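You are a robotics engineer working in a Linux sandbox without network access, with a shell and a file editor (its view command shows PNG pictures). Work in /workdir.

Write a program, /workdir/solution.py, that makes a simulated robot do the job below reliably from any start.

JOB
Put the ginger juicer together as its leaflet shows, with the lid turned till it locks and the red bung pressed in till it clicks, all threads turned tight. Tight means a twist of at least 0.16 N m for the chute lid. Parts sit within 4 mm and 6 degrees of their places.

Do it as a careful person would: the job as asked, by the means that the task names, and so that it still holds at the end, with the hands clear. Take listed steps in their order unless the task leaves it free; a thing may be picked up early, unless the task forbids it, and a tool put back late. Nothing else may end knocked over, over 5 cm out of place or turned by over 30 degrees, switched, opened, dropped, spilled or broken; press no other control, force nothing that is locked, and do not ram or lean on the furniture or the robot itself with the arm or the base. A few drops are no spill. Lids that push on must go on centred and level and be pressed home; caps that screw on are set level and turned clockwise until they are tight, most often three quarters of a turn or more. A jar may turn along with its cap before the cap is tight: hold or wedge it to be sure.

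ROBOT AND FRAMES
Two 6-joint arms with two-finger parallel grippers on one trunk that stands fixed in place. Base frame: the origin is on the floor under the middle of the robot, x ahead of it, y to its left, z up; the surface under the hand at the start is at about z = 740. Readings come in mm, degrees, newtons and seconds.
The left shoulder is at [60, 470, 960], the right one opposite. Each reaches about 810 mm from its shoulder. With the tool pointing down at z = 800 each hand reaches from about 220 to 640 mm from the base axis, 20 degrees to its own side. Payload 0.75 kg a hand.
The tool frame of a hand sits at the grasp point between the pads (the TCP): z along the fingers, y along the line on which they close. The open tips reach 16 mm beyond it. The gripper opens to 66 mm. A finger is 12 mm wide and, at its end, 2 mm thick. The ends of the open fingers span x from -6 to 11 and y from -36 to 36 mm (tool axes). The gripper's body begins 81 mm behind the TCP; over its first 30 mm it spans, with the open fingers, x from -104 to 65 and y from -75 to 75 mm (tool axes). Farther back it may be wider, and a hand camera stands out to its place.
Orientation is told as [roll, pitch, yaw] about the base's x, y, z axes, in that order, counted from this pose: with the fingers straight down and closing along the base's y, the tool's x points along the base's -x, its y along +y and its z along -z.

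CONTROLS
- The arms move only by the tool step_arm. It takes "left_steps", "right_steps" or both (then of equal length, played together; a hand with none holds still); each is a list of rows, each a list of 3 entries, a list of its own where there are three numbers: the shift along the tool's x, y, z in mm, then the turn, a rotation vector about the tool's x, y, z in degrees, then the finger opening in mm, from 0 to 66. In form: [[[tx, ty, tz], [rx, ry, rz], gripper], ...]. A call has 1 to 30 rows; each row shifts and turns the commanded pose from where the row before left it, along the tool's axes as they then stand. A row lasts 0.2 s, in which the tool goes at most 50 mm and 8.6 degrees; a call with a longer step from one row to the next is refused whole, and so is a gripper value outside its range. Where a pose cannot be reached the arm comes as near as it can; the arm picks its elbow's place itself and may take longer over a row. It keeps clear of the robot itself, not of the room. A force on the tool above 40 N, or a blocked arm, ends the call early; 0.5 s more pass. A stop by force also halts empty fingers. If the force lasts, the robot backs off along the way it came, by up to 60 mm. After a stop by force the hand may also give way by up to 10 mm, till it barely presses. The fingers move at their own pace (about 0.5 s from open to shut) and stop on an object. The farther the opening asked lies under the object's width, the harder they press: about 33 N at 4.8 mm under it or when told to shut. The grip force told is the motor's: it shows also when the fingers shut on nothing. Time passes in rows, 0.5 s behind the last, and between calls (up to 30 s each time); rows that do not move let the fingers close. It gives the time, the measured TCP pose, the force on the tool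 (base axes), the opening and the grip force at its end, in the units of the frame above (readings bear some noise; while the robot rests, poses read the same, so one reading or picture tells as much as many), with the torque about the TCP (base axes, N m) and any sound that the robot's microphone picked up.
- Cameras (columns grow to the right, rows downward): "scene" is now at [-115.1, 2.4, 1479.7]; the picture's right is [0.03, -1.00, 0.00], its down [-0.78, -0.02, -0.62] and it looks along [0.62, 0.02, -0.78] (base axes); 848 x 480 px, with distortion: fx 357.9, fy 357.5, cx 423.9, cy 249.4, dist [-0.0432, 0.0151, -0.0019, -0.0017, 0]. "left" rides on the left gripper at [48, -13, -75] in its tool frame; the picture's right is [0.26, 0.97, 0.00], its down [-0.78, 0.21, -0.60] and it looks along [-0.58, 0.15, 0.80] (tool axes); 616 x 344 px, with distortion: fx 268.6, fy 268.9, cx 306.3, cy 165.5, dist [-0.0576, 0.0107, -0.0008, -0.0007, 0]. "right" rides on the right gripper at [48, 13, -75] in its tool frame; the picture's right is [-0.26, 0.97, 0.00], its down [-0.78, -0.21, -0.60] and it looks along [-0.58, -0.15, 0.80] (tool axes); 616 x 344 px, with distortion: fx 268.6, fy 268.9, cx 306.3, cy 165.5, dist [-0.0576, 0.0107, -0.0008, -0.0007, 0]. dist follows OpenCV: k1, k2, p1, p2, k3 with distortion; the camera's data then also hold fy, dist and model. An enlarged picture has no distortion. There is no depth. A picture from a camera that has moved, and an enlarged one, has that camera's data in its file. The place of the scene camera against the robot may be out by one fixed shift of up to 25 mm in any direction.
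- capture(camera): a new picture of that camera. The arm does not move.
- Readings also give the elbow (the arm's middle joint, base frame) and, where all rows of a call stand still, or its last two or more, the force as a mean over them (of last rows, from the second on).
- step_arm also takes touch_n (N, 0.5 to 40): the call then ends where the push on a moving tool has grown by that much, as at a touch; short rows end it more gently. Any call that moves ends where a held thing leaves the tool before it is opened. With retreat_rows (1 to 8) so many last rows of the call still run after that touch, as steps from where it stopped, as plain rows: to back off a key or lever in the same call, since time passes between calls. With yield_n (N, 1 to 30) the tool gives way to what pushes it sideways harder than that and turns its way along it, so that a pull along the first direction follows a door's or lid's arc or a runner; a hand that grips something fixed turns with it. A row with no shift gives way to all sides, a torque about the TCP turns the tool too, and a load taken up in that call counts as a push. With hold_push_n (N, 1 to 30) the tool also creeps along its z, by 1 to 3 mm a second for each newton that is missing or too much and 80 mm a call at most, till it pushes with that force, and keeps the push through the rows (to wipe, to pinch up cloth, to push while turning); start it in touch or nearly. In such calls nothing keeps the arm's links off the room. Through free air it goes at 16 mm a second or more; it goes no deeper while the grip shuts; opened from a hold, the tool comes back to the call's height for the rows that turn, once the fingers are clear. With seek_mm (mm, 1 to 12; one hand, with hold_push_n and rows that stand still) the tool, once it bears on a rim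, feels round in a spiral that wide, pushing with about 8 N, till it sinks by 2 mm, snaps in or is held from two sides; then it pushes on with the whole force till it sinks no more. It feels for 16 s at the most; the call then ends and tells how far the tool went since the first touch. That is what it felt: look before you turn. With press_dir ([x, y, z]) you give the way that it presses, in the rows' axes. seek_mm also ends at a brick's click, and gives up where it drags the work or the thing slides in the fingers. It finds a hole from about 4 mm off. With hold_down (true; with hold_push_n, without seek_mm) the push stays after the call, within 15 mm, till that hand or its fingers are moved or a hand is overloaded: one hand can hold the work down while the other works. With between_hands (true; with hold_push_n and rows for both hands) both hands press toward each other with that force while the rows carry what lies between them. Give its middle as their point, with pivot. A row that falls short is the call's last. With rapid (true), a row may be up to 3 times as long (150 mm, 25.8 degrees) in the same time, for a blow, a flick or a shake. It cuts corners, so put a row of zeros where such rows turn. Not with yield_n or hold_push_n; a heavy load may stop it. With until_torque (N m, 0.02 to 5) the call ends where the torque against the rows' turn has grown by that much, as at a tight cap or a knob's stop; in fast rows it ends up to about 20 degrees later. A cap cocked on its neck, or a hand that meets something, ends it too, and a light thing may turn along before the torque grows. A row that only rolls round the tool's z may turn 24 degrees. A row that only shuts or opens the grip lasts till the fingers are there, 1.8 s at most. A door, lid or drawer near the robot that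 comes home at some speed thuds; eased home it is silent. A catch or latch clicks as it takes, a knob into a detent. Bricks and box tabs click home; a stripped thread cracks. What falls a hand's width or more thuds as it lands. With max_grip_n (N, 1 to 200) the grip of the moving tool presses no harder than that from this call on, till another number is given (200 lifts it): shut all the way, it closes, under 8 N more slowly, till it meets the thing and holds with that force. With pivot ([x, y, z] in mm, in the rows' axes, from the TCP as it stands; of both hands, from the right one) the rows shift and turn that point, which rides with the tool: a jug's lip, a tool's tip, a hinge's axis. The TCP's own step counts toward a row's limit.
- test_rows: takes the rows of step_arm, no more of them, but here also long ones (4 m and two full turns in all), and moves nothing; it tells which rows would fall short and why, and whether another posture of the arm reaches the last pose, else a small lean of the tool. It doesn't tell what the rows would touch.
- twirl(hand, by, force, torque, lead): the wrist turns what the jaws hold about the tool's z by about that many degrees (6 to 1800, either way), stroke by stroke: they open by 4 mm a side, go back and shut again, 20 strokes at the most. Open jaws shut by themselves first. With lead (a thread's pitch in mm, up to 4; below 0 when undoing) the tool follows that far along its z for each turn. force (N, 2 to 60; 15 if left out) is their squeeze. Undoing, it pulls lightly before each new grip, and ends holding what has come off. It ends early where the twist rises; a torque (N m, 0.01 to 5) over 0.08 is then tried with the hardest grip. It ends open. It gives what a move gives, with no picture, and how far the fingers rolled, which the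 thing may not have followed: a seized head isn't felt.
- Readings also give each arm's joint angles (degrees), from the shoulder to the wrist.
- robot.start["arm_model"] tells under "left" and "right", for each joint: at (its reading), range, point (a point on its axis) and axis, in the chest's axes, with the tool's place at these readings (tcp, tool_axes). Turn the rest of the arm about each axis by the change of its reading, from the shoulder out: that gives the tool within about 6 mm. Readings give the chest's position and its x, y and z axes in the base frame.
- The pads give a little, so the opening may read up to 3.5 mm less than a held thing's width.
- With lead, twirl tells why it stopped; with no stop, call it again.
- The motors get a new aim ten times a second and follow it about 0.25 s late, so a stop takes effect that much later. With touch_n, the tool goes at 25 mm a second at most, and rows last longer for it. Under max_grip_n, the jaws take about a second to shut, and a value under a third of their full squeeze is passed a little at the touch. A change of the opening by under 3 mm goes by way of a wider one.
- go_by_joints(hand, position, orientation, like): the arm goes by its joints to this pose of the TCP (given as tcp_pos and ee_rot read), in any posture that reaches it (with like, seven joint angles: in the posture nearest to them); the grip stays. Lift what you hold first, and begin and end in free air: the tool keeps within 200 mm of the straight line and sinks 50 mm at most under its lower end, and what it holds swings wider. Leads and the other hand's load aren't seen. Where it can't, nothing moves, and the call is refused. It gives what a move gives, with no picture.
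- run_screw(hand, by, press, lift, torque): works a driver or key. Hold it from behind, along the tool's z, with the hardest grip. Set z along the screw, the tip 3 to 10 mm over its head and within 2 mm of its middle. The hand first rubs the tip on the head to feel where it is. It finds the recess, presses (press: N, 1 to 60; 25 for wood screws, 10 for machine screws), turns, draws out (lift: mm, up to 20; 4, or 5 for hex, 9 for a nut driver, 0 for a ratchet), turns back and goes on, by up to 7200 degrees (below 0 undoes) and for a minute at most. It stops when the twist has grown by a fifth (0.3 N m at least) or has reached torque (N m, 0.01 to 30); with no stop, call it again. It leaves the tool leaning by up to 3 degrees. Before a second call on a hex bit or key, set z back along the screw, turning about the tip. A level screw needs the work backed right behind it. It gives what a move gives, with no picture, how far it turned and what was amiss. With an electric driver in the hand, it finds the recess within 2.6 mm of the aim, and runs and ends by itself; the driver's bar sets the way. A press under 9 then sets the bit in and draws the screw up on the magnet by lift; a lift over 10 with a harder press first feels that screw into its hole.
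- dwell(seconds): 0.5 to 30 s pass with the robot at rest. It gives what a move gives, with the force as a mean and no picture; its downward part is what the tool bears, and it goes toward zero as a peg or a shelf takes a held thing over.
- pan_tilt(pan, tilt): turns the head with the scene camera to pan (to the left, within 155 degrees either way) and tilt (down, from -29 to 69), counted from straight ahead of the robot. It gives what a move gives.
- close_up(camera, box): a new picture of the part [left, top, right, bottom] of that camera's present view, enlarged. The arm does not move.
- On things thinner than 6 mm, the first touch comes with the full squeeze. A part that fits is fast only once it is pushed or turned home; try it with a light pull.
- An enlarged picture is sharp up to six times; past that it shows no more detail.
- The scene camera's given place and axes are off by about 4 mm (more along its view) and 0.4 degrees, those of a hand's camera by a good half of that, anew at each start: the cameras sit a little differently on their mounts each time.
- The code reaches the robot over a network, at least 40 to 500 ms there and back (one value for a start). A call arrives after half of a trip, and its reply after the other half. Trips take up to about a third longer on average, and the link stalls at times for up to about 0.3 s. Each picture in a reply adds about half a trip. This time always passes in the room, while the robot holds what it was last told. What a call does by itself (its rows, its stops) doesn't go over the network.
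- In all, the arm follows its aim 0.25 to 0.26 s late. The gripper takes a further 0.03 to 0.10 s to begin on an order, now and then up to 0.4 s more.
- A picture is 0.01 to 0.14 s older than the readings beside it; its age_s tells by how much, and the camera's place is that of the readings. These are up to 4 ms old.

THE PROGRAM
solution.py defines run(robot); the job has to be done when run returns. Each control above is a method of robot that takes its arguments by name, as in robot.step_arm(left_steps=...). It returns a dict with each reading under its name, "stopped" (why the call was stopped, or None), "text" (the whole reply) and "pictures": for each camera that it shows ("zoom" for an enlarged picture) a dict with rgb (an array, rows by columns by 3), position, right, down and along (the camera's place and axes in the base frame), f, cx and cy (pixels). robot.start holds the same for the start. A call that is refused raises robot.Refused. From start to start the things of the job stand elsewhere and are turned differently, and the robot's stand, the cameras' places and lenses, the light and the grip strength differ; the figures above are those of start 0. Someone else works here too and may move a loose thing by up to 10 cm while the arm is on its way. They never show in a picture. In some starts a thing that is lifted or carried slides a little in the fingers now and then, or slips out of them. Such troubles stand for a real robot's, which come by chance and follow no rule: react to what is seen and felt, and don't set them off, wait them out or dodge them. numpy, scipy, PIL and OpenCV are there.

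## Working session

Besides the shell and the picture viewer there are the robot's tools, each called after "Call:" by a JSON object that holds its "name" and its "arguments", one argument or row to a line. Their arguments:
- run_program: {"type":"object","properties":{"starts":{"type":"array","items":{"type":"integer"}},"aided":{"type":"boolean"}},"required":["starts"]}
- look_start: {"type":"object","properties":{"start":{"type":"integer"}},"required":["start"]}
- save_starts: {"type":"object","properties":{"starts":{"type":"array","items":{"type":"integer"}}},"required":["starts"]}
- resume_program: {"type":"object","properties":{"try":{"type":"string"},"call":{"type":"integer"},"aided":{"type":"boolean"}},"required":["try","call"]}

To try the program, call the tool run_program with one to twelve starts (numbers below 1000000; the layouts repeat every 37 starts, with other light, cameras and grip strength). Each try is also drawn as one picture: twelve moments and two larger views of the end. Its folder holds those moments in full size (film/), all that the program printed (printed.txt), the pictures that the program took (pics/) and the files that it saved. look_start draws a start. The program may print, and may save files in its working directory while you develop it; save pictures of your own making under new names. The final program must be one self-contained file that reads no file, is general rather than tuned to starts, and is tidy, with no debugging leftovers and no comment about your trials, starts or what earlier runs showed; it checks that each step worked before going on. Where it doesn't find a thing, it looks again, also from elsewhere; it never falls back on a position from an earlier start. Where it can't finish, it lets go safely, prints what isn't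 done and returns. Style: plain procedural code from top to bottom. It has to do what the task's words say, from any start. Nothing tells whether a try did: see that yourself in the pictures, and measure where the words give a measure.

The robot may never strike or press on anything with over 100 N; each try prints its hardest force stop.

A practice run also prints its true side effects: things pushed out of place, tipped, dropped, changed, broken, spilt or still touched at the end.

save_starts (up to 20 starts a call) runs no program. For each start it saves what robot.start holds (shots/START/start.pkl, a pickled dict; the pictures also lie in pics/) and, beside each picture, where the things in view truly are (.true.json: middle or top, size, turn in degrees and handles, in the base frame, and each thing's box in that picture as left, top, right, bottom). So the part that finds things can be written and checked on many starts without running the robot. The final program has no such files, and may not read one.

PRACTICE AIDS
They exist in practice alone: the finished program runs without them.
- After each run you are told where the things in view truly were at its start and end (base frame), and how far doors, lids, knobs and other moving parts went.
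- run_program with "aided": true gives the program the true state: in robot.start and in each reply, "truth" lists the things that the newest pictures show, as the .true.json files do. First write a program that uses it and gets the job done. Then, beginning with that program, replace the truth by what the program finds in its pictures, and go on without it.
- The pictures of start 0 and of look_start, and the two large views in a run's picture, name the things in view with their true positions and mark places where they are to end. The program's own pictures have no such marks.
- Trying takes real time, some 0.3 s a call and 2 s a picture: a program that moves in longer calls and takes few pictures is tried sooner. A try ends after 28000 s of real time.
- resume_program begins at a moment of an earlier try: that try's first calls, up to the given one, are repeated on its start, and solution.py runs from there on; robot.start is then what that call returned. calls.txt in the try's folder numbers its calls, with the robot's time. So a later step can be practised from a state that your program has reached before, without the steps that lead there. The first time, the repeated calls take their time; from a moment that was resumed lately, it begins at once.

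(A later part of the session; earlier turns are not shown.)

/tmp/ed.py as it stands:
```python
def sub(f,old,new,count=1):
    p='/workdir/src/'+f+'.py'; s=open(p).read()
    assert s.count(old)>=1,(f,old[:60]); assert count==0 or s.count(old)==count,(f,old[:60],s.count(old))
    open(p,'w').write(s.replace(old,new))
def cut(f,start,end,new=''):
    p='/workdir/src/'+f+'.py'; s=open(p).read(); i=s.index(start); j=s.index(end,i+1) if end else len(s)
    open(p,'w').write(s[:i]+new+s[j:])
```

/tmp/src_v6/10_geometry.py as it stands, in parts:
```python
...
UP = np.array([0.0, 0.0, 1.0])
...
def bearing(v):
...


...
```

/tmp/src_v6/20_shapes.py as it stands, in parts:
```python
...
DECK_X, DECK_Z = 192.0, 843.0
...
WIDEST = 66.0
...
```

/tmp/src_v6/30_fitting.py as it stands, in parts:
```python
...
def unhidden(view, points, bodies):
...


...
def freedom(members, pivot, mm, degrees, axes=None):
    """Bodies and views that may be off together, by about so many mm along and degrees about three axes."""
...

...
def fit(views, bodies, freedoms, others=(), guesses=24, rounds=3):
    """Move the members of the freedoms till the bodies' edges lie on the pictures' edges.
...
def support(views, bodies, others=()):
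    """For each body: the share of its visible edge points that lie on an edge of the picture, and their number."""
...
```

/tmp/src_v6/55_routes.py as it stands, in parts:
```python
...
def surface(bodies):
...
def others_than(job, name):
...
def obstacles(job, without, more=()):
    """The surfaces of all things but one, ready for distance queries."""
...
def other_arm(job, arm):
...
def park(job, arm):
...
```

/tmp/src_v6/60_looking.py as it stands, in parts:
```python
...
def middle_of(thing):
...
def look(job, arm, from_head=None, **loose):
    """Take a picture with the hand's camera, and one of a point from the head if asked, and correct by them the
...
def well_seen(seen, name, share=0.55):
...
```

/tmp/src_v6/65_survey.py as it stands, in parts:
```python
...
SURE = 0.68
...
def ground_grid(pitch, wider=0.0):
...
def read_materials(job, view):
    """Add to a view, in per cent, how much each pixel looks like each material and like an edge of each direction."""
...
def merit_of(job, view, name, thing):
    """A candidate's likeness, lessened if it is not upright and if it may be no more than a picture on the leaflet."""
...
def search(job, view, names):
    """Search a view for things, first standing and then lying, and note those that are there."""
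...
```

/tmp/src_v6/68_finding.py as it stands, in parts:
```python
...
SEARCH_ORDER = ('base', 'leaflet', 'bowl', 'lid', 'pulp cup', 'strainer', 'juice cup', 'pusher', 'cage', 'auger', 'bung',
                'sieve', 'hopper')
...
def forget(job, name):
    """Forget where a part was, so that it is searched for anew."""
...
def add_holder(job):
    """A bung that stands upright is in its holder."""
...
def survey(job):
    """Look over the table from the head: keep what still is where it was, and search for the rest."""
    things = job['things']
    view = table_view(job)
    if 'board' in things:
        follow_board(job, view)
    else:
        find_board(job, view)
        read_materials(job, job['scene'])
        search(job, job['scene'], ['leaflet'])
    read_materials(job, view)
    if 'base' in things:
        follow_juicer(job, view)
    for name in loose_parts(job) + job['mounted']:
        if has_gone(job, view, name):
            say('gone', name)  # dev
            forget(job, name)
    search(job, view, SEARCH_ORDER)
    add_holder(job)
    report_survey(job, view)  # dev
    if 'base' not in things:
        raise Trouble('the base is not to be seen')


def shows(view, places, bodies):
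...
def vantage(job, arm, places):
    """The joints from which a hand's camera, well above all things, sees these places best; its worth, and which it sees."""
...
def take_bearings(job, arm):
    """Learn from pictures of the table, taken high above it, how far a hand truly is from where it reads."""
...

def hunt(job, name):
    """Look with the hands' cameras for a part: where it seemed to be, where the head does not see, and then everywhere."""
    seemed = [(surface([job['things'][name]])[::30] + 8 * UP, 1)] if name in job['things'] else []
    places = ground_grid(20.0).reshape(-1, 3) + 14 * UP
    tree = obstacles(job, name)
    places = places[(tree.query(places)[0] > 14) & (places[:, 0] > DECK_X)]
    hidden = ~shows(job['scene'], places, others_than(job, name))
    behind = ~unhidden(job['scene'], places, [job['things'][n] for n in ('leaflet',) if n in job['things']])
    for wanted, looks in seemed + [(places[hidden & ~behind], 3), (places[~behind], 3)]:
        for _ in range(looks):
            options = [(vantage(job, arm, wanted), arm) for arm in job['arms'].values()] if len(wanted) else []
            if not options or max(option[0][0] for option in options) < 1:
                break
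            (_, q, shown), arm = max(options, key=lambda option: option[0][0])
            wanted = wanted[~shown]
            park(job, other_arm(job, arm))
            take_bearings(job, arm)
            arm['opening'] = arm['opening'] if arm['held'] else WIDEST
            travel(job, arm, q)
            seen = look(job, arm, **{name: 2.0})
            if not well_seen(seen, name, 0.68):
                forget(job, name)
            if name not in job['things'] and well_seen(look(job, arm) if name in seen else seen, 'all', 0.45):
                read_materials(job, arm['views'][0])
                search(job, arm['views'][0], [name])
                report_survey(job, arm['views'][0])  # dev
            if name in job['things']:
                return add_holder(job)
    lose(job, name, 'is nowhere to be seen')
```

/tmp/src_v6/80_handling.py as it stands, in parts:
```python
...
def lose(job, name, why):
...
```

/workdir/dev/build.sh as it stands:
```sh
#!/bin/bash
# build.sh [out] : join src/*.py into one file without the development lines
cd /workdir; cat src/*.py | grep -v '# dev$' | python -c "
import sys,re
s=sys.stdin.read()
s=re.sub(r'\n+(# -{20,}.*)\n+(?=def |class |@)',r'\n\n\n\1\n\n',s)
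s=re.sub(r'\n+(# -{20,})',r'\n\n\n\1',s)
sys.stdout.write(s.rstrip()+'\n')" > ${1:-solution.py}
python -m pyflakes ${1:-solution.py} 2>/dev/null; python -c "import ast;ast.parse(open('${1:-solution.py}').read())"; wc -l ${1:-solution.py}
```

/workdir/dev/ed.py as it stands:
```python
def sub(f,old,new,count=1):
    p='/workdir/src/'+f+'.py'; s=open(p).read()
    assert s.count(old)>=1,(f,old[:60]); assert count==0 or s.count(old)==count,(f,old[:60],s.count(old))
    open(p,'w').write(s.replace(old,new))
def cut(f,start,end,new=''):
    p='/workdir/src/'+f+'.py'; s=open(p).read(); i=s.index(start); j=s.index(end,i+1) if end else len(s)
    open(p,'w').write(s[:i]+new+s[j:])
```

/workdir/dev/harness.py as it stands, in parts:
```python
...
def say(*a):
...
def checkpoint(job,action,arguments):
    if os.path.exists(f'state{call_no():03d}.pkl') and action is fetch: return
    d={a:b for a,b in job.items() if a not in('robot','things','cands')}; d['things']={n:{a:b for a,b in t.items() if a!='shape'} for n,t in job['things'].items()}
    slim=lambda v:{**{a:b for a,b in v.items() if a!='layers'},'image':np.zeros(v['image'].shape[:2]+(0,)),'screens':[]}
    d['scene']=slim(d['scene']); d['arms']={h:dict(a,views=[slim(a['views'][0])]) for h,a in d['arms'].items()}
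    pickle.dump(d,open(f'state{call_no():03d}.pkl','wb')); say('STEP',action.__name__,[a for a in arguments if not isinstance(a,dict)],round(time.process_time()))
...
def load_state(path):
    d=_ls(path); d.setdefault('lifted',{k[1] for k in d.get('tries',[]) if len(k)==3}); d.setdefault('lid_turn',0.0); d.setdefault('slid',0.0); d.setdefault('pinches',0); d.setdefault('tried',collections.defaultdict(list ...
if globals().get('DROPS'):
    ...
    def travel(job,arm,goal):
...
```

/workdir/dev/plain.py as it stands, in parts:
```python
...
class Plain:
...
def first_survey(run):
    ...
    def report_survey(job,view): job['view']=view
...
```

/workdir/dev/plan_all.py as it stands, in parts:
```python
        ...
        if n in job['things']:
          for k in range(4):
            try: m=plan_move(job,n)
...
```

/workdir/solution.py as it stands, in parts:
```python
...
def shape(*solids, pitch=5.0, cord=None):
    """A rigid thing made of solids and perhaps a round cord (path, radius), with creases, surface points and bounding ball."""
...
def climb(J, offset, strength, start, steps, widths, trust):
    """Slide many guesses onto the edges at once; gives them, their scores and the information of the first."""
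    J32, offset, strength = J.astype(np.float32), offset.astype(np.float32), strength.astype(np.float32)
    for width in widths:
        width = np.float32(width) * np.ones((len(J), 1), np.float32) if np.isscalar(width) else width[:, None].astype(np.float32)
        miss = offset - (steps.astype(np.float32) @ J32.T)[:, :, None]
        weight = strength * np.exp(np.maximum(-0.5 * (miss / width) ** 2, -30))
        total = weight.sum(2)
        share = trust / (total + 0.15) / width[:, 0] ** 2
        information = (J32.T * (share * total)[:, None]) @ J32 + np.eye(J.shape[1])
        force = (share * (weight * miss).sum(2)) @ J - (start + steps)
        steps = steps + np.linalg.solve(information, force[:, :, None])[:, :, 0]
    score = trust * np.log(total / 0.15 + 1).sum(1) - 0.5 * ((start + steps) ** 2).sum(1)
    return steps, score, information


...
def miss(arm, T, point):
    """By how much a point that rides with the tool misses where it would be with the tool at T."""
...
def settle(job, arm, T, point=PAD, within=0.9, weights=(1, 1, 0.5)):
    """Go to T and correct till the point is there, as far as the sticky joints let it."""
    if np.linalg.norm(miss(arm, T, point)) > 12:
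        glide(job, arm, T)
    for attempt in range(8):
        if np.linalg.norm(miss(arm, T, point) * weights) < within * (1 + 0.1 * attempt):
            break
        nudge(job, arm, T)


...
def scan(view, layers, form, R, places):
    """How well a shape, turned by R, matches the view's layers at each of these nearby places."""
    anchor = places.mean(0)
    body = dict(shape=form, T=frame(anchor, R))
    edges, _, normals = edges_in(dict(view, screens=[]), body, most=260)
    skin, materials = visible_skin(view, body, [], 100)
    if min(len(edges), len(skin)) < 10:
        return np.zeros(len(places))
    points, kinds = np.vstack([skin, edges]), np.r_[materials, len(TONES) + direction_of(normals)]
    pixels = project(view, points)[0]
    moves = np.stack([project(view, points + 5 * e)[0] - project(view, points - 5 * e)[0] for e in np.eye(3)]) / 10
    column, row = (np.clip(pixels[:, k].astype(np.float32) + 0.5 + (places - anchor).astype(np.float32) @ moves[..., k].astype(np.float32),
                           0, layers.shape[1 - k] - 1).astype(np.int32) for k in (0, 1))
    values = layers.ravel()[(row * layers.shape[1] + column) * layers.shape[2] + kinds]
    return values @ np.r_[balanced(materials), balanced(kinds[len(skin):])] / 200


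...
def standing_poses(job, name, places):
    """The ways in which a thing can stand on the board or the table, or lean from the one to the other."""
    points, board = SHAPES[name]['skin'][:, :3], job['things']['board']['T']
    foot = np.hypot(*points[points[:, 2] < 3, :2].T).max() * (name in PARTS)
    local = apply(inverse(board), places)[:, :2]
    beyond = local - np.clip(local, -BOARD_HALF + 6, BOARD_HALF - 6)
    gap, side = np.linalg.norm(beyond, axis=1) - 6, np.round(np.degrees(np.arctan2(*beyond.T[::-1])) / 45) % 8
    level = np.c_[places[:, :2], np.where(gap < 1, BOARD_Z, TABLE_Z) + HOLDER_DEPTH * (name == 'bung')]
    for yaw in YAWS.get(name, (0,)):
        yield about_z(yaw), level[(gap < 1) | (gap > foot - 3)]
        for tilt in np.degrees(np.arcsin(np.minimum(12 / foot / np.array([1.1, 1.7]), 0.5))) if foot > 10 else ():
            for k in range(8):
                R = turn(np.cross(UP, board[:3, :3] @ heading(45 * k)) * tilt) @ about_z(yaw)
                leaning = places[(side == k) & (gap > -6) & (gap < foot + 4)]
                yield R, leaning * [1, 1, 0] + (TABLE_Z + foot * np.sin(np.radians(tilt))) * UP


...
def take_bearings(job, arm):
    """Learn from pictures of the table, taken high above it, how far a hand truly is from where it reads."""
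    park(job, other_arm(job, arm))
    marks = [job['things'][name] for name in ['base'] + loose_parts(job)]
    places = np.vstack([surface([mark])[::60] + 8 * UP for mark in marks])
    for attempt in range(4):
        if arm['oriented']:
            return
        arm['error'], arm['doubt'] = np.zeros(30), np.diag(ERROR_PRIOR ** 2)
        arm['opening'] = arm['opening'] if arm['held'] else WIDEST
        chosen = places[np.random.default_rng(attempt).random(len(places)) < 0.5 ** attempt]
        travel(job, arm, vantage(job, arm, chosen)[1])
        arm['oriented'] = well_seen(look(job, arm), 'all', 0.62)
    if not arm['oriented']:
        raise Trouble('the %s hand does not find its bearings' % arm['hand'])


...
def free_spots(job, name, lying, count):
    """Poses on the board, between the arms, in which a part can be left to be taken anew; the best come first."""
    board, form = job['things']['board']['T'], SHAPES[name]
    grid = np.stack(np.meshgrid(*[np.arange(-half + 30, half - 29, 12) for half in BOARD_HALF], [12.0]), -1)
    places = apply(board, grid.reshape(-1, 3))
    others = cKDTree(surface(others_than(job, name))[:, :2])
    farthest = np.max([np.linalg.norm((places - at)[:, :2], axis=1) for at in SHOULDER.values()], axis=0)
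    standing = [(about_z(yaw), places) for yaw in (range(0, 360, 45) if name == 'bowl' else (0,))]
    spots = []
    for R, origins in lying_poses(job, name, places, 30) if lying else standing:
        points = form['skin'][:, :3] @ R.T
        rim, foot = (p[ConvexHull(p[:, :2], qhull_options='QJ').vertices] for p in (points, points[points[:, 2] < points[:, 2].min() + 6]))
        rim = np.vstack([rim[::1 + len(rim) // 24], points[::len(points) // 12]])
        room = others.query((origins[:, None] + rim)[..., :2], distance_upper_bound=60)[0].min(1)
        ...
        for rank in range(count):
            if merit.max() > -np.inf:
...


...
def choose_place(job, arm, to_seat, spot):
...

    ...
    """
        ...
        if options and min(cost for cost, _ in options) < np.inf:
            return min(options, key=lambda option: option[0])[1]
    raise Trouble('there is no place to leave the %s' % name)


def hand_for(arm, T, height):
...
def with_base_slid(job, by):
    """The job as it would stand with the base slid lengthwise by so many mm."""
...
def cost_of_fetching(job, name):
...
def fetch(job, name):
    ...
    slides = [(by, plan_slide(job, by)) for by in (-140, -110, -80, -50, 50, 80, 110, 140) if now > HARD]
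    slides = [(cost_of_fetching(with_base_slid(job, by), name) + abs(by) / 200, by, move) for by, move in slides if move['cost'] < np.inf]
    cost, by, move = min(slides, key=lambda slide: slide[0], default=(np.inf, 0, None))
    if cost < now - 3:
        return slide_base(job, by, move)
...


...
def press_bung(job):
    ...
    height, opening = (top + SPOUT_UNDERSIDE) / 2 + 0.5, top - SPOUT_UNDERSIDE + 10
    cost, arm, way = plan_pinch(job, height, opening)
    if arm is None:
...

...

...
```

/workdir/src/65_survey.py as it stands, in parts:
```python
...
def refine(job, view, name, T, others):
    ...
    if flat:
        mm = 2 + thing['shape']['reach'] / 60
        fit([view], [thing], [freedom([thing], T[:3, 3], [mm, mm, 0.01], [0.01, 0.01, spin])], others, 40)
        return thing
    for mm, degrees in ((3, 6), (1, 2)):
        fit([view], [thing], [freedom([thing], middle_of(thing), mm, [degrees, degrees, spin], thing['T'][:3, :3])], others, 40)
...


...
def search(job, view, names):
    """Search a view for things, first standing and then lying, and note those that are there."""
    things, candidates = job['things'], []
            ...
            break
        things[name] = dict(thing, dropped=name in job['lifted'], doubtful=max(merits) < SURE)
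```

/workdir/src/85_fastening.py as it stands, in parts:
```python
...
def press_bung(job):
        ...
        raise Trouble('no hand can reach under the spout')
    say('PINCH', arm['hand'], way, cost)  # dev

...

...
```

View /tmp/m.png

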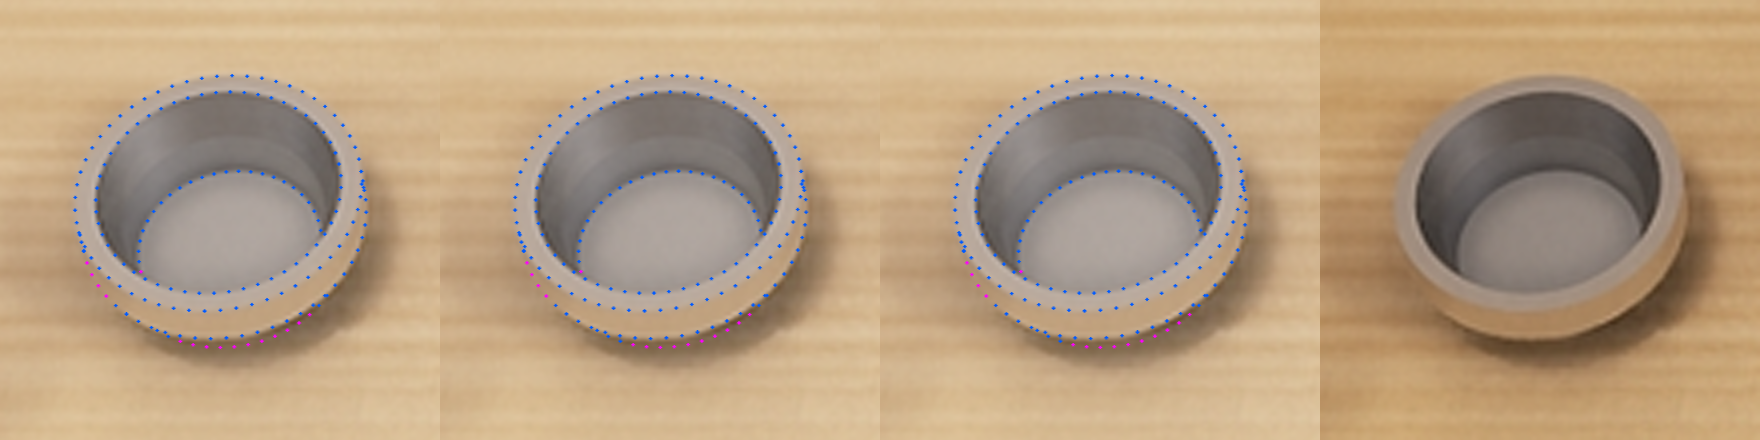

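```bash
cd /workdir; python - <<'EOF'
exec(open('/workdir/dev/ed.py').read())
sub('65_survey','''        mm = 2 + thing['shape']['reach'] / 60
        fit([view], [thing], [freedom([thing], T[:3, 3], [mm, mm, 0.01], [0.01, 0.01, spin])], others, 40)
        return thing
''','''        for mm in np.array([3, 2]) + thing['shape']['reach'] / 60:
            fit([view], [thing], [freedom([thing], thing['T'][:3, 3], [mm, mm, 0.01], [0.01, 0.01, spin])], others, 40)
        return thing
''')
sub('65_survey','''    """Search a view for things, first standing and then lying, and note those that are there."""''',
'''    """Search a view for things, first standing and then lying, and note those that are there. Gives all candidates."""''')
sub('65_survey','''doubtful=max(merits) < SURE)
''','''doubtful=max(merits) < SURE)
    return candidates
''')
sub('68_finding','''    search(job, view, SEARCH_ORDER)
''','''    job['hints'] = search(job, view, SEARCH_ORDER)
''')
cut('68_finding','def hunt','@@END@@','') if False else None
s=open('/workdir/src/68_finding.py').read()
i=s.index('def hunt')
s=s[:i]+'''def glance(job, arm, q, name):
    """Look for a part from these joint readings. Tells whether the find is beyond doubt and not one that has proved empty."""
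    park(job, other_arm(job, arm))
    take_bearings(job, arm)
    arm['opening'] = arm['opening'] if arm['held'] else WIDEST
    travel(job, arm, q)
    seen = look(job, arm, **{name: 2.0})
    if well_seen(seen, name, 0.68):
        return True
    forget(job, name)
    if well_seen(look(job, arm) if name in seen else seen, 'all', 0.45):
        read_materials(job, arm['views'][0])
        search(job, arm['views'][0], [name])
        report_survey(job, arm['views'][0])  # dev
    thing = job['things'].get(name)
    return bool(thing and not thing.get('doubtful')
                and all(np.linalg.norm(T[:3, 3] - middle_of(thing)) > 50 for T in job['tried'][name][1:]))


def hunt(job, name):
    """Look with the hands' cameras for a part: where it seemed to be, where the head does not see, and then everywhere."""
    hints = [job['things'][name]] if name in job['things'] else [thing for other, thing in job['hints'] if other == name]
    seemed = [(surface(hints)[::30] + 8 * UP, min(len(hints), 2))] if hints else []
    places = ground_grid(20.0).reshape(-1, 3) + 14 * UP
    places = places[(obstacles(job, name).query(places)[0] > 14) & (places[:, 0] > DECK_X)]
    hidden = ~shows(job['scene'], places, others_than(job, name))
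    behind = ~unhidden(job['scene'], places, [job['things'][n] for n in ('leaflet',) if n in job['things']])
    unsure = []
    for wanted, looks in seemed + [(places[hidden & ~behind], 3), (places[~behind], 3)]:
        for _ in range(looks):
            options = [(vantage(job, arm, wanted), arm) for arm in job['arms'].values()] if len(wanted) else []
            if not options or max(option[0][0] for option in options) < 1:
                break
            (_, q, shown), arm = max(options, key=lambda option: option[0][0])
            wanted = wanted[~shown]
            if glance(job, arm, q, name):
                return add_holder(job)
            if name in job['things']:
                unsure.append(job['things'].pop(name))
    if not unsure:
        lose(job, name, 'is nowhere to be seen')
    job['things'][name] = unsure[len(job['tried'][name]) % len(unsure)]
    add_holder(job)
'''
open('/workdir/src/68_finding.py','w').write(s)
EOF
sed -i "s/d.setdefault('pinches',0);/d.setdefault('pinches',0); d.setdefault('hints',[]);/; s/if a not in('robot','things','cands')/if a not in('robot','things','cands','hints')/" dev/harness.py
cat > /tmp/t3.py <<'EOF'
exec(open('/workdir/dev/harness.py').read()); exec(open('/workdir/dev/plain.py').read())
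for run in sys.argv[1:]:
    t0=time.time(); job=first_survey(run); v=job['view']; out=run+f' {time.time()-t0:.0f}s'
    for n in SEARCH_ORDER:
        if n not in job['things']: out+=f' {n} MISSING'; continue
        m=merit_of(job,v,n,job['things'][n])
        if m<0.75 and n!='leaflet': out+=f' {n} {m:.2f}'
    L=job['things']['leaflet']; T=L['T']; a=support([v,job['scene']],[L],others_than(job,None))[0][0]
    for mm in (8,3): b=fit([v,job['scene']],[L],[freedom([L],L['T'][:3,3],[mm,mm,0.01],[0.01,0.01,mm/3])],others_than(job,None),150)[0][0]
    print(out,'leaflet',round(a,2),round(b,2),(L['T']-T)[:2,3].round(),round(bearing(L['T'][:3,0])-bearing(T[:3,0]),1),flush=True)
EOF
export OMP_NUM_THREADS=1 OPENBLAS_NUM_THREADS=1; cd /tmp/w; (python /tmp/t3.py 049_start100{0,1,2,3,4,5} 046_start{148,149,150} > /tmp/o1.txt 2>&1 & python /tmp/t3.py 049_start10{06,07,08,09,10,11} 046_start{152,153,155} > /tmp/o2.txt 2>&1; wait); cat /tmp/o1.txt /tmp/o2.txt
```

```text
049_start1000 25s leaflet 0.68 0.72 [1. 0.] -1.0
049_start1001 32s strainer 0.65 auger 0.69 leaflet 0.72 0.7 [-8. -0.] 2.1
049_start1002 27s auger 0.66 bung 0.71 leaflet 0.81 0.75 [-7. -2.] 2.0
049_start1003 23s strainer 0.69 auger 0.69 leaflet 0.74 0.69 [-7. -2.] 2.5
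049_start1004 25s leaflet 0.83 0.84 [-1. -0.] 0.1
049_start1005 31s strainer 0.64 juice cup 0.74 auger 0.73 leaflet 0.6 0.78 [-4.  1.] -0.1
046_start148 24s strainer 0.70 auger 0.68 bung 0.75 leaflet 0.68 0.69 [1. 1.] -1.2
046_start149 23s leaflet 0.7 0.74 [1. 0.] -1.2
046_start150 23s auger 0.69 leaflet 0.63 0.71 [2. 1.] -1.5
049_start1006 24s auger 0.75 leaflet 0.6 0.69 [2. 0.] -1.4
049_start1007 31s strainer 0.64 bung 0.75 sieve 0.72 leaflet 0.69 0.8 [-7. -0.] 1.5
049_start1008 24s strainer 0.69 bung 0.73 sieve 0.72 leaflet 0.73 0.72 [1. 1.] -1.0
049_start1009 25s auger 0.71 bung 0.69 leaflet 0.7 0.81 [0. 0.] -1.0
049_start1010 24s bung 0.75 leaflet 0.75 0.73 [-7. -1.] 1.9
049_start1011 23s strainer 0.72 bung 0.69 leaflet 0.68 0.66 [-8. -2.] 2.8
046_start152 24s auger 0.71 bung 0.73 leaflet 0.79 0.72 [-7. -2.] 2.6
046_start153 25s bung 0.74 leaflet 0.8 0.75 [-7. -2.] 2.5
046_start155 23s auger 0.70 bung 0.75 leaflet 0.79 0.74 [-5. -1.] 2.0
```

```bash
cd /workdir; python - <<'EOF'
exec(open('/workdir/dev/ed.py').read())
sub('68_finding','''    hints = [job['things'][name]] if name in job['things'] else [thing for other, thing in job['hints'] if other == name]
''','''    known = [job['things'][name]] if name in job['things'] else []
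    hints = known or [thing for other, thing in job['hints'] if other == name]
''')
sub('68_finding','''    if not unsure:
        lose(job, name, 'is nowhere to be seen')
''','''    unsure += known
    if not unsure:
        lose(job, name, 'is nowhere to be seen')
''')
s=open('/workdir/src/10_geometry.py').read()
if not s.startswith('"""'):
    s='''"""Puts the ginger juicer together as its leaflet shows.

Every thing has a solid model whose edges are fitted to the pictures. The head's camera finds the things; the hands'
cameras correct the soft arms and watch each part on its way. After any trouble the hands step back, the table is
surveyed anew and the step is tried again. Lengths are in mm, angles in degrees, poses are 4 x 4 matrices.
"""
'''+s
    open('/workdir/src/10_geometry.py','w').write(s)
EOF
bash dev/build.sh; cat > dev/lint.py <<'EOF'
import ast,collections,builtins,re
src=open('/workdir/solution.py').read(); t=ast.parse(src)
loads=collections.Counter(n.id for n in ast.walk(t) if isinstance(n,ast.Name) and isinstance(n.ctx,ast.Load))
top=set()
for n in t.body:
    if isinstance(n,ast.FunctionDef): names=[n.name]
    elif isinstance(n,ast.ClassDef): names=[n.name]
    elif isinstance(n,ast.Assign): names=[m.id for x in n.targets for m in ast.walk(x) if isinstance(m,ast.Name) and isinstance(m.ctx,ast.Store)]
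    elif isinstance(n,(ast.Import,ast.ImportFrom)): names=[a.asname or a.name for a in n.names]
    else: names=[]
    for m in names:
        if m in top: print('twice',m)
        top.add(m)
        if not loads[m]: print('unused',m)
for f in t.body:
    if isinstance(f,ast.FunctionDef):
        st={n.id for n in ast.walk(f) if isinstance(n,ast.Name) and isinstance(n.ctx,ast.Store)}|{a.arg for n in ast.walk(f) if isinstance(n,ast.arguments) for a in n.args+n.kwonlyargs+[x for x in (n.vararg,n.kwarg) if x]}|{n.name for n in ast.walk(f) if isinstance(n,(ast.FunctionDef,ast.ExceptHandler)) and n is not f and n.name}
        ld={n.id for n in ast.walk(f) if isinstance(n,ast.Name) and isinstance(n.ctx,ast.Load)}
        for m in st-ld-{'_'}: print(f.name,'unused local',m)
        for m in ld-st-top-set(dir(builtins)): print(f.name,'UNDEFINED',m)
        for m in st&top: print(f.name,'shadows',m)
for i,l in enumerate(src.splitlines(),1):
    if len(l)>135: print('long',i,len(l))
    if '#' in l and not l.startswith('# ---'): print(i,l)
EOF
python dev/lint.py
```

```text
2432 solution.py
unused run
climb shadows miss
settle shadows attempt
take_bearings shadows attempt
press_bung unused local cost
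1166 # Brightness, redness and yellowness of each material against the board's wood (logarithms), and how much they vary.
1167 # Dark plastic may also show the sheen of the wood that it mirrors, or lie in deep shade.
long 1241 139
long 1716 139
long 2173 138
```

```bash
cd /workdir; sed -n '1241p;1716p;2173p' solution.py; python - <<'EOF'
exec(open('/workdir/dev/ed.py').read())
sub('30_fitting','''        miss = offset - (steps.astype(np.float32) @ J32.T)[:, :, None]
        weight = strength * np.exp(np.maximum(-0.5 * (miss / width) ** 2, -30))''','''        apart = offset - (steps.astype(np.float32) @ J32.T)[:, :, None]
        weight = strength * np.exp(np.maximum(-0.5 * (apart / width) ** 2, -30))''')
sub('30_fitting','(weight * miss)','(weight * apart)')
sub('50_motion','''    for attempt in range(8):
        if np.linalg.norm(miss(arm, T, point) * weights) < within * (1 + 0.1 * attempt):''','''    for k in range(8):
        if np.linalg.norm(miss(arm, T, point) * weights) < within * (1 + 0.1 * k):''')
sub('68_finding','for attempt in range(4):','for k in range(4):')
sub('68_finding','np.random.default_rng(attempt).random(len(places)) < 0.5 ** attempt','np.random.default_rng(k).random(len(places)) < 0.5 ** k')
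sub('85_fastening','''    return min(options, key=lambda option: option[0])


def press_bung''','''    return min(options, key=lambda option: option[0])[1:]


def press_bung''')
sub('85_fastening','cost, arm, way = plan_pinch','arm, way = plan_pinch')
sub('85_fastening',"say('PINCH', arm['hand'], way, cost)","say('PINCH', arm['hand'], way)")
sub('65_survey','''    column, row = (np.clip(pixels[:, k].astype(np.float32) + 0.5 + (places - anchor).astype(np.float32) @ moves[..., k].astype(np.float32),
                           0, layers.shape[1 - k] - 1).astype(np.int32) for k in (0, 1))
''','''    pixels, moves, shifts = np.float32(pixels + 0.5), np.float32(moves), np.float32(places - anchor)
    column, row = (np.clip(pixels[:, k] + shifts @ moves[..., k], 0, layers.shape[1 - k] - 1).astype(np.int32) for k in (0, 1))
''')
sub('70_planning','''        rim, foot = (p[ConvexHull(p[:, :2], qhull_options='QJ').vertices] for p in (points, points[points[:, 2] < points[:, 2].min() + 6]))
''','''        low = points[points[:, 2] < points[:, 2].min() + 6]
        rim, foot = (p[ConvexHull(p[:, :2], qhull_options='QJ').vertices] for p in (points, low))
''')
sub('82_fetching','''    slides = [(cost_of_fetching(with_base_slid(job, by), name) + abs(by) / 200, by, move) for by, move in slides if move['cost'] < np.inf]
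''','''    slides = [(cost_of_fetching(with_base_slid(job, by), name) + abs(by) / 200, by, move)
              for by, move in slides if move['cost'] < np.inf]
''')
EOF
bash dev/build.sh; python dev/lint.py; cat > /tmp/t3.py <<'EOF'
exec(open('/workdir/dev/harness.py').read()); exec(open('/workdir/dev/plain.py').read())
job=first_survey('049_start1004'); print({n:t['T'][:3,3].round() for n,t in job['things'].items()}, len(job['hints']))
EOF
export OMP_NUM_THREADS=1 OPENBLAS_NUM_THREADS=1; cd /tmp/w; python /tmp/t3.py; cd /workdir; cp -r src /tmp/src_v7; cp solution.py /tmp/solution_v7.py
```

```text
    column, row = (np.clip(pixels[:, k].astype(np.float32) + 0.5 + (places - anchor).astype(np.float32) @ moves[..., k].astype(np.float32),
        rim, foot = (p[ConvexHull(p[:, :2], qhull_options='QJ').vertices] for p in (points, points[points[:, 2] < points[:, 2].min() + 6]))
    slides = [(cost_of_fetching(with_base_slid(job, by), name) + abs(by) / 200, by, move) for by, move in slides if move['cost'] < np.inf]
2434 solution.py
unused run
1166 # Brightness, redness and yellowness of each material against the board's wood (logarithms), and how much they vary.
1167 # Dark plastic may also show the sheen of the wood that it mirrors, or lie in deep shade.
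{'board': array([469., 117., 740.]), 'leaflet': array([763.,  95., 740.]), 'base': array([607., 135., 752.]), 'bowl': array([635., 413., 753.]), 'lid': array([ 567., -198.,  752.]), 'pulp cup': array([422., -97., 752.]), 'strainer': array([330., 239., 752.]), 'juice cup': array([ 452., -210.,  752.]), 'pusher': array([309., -80., 752.]), 'cage': array([378., 401., 752.]), 'auger': array([369., 520., 745.]), 'bung': array([ 352., -208.,  758.]), 'sieve': array([378., 131., 752.]), 'hopper': array([406.,  25., 752.]), 'holder': array([ 352., -208.,  752.])} 30
```

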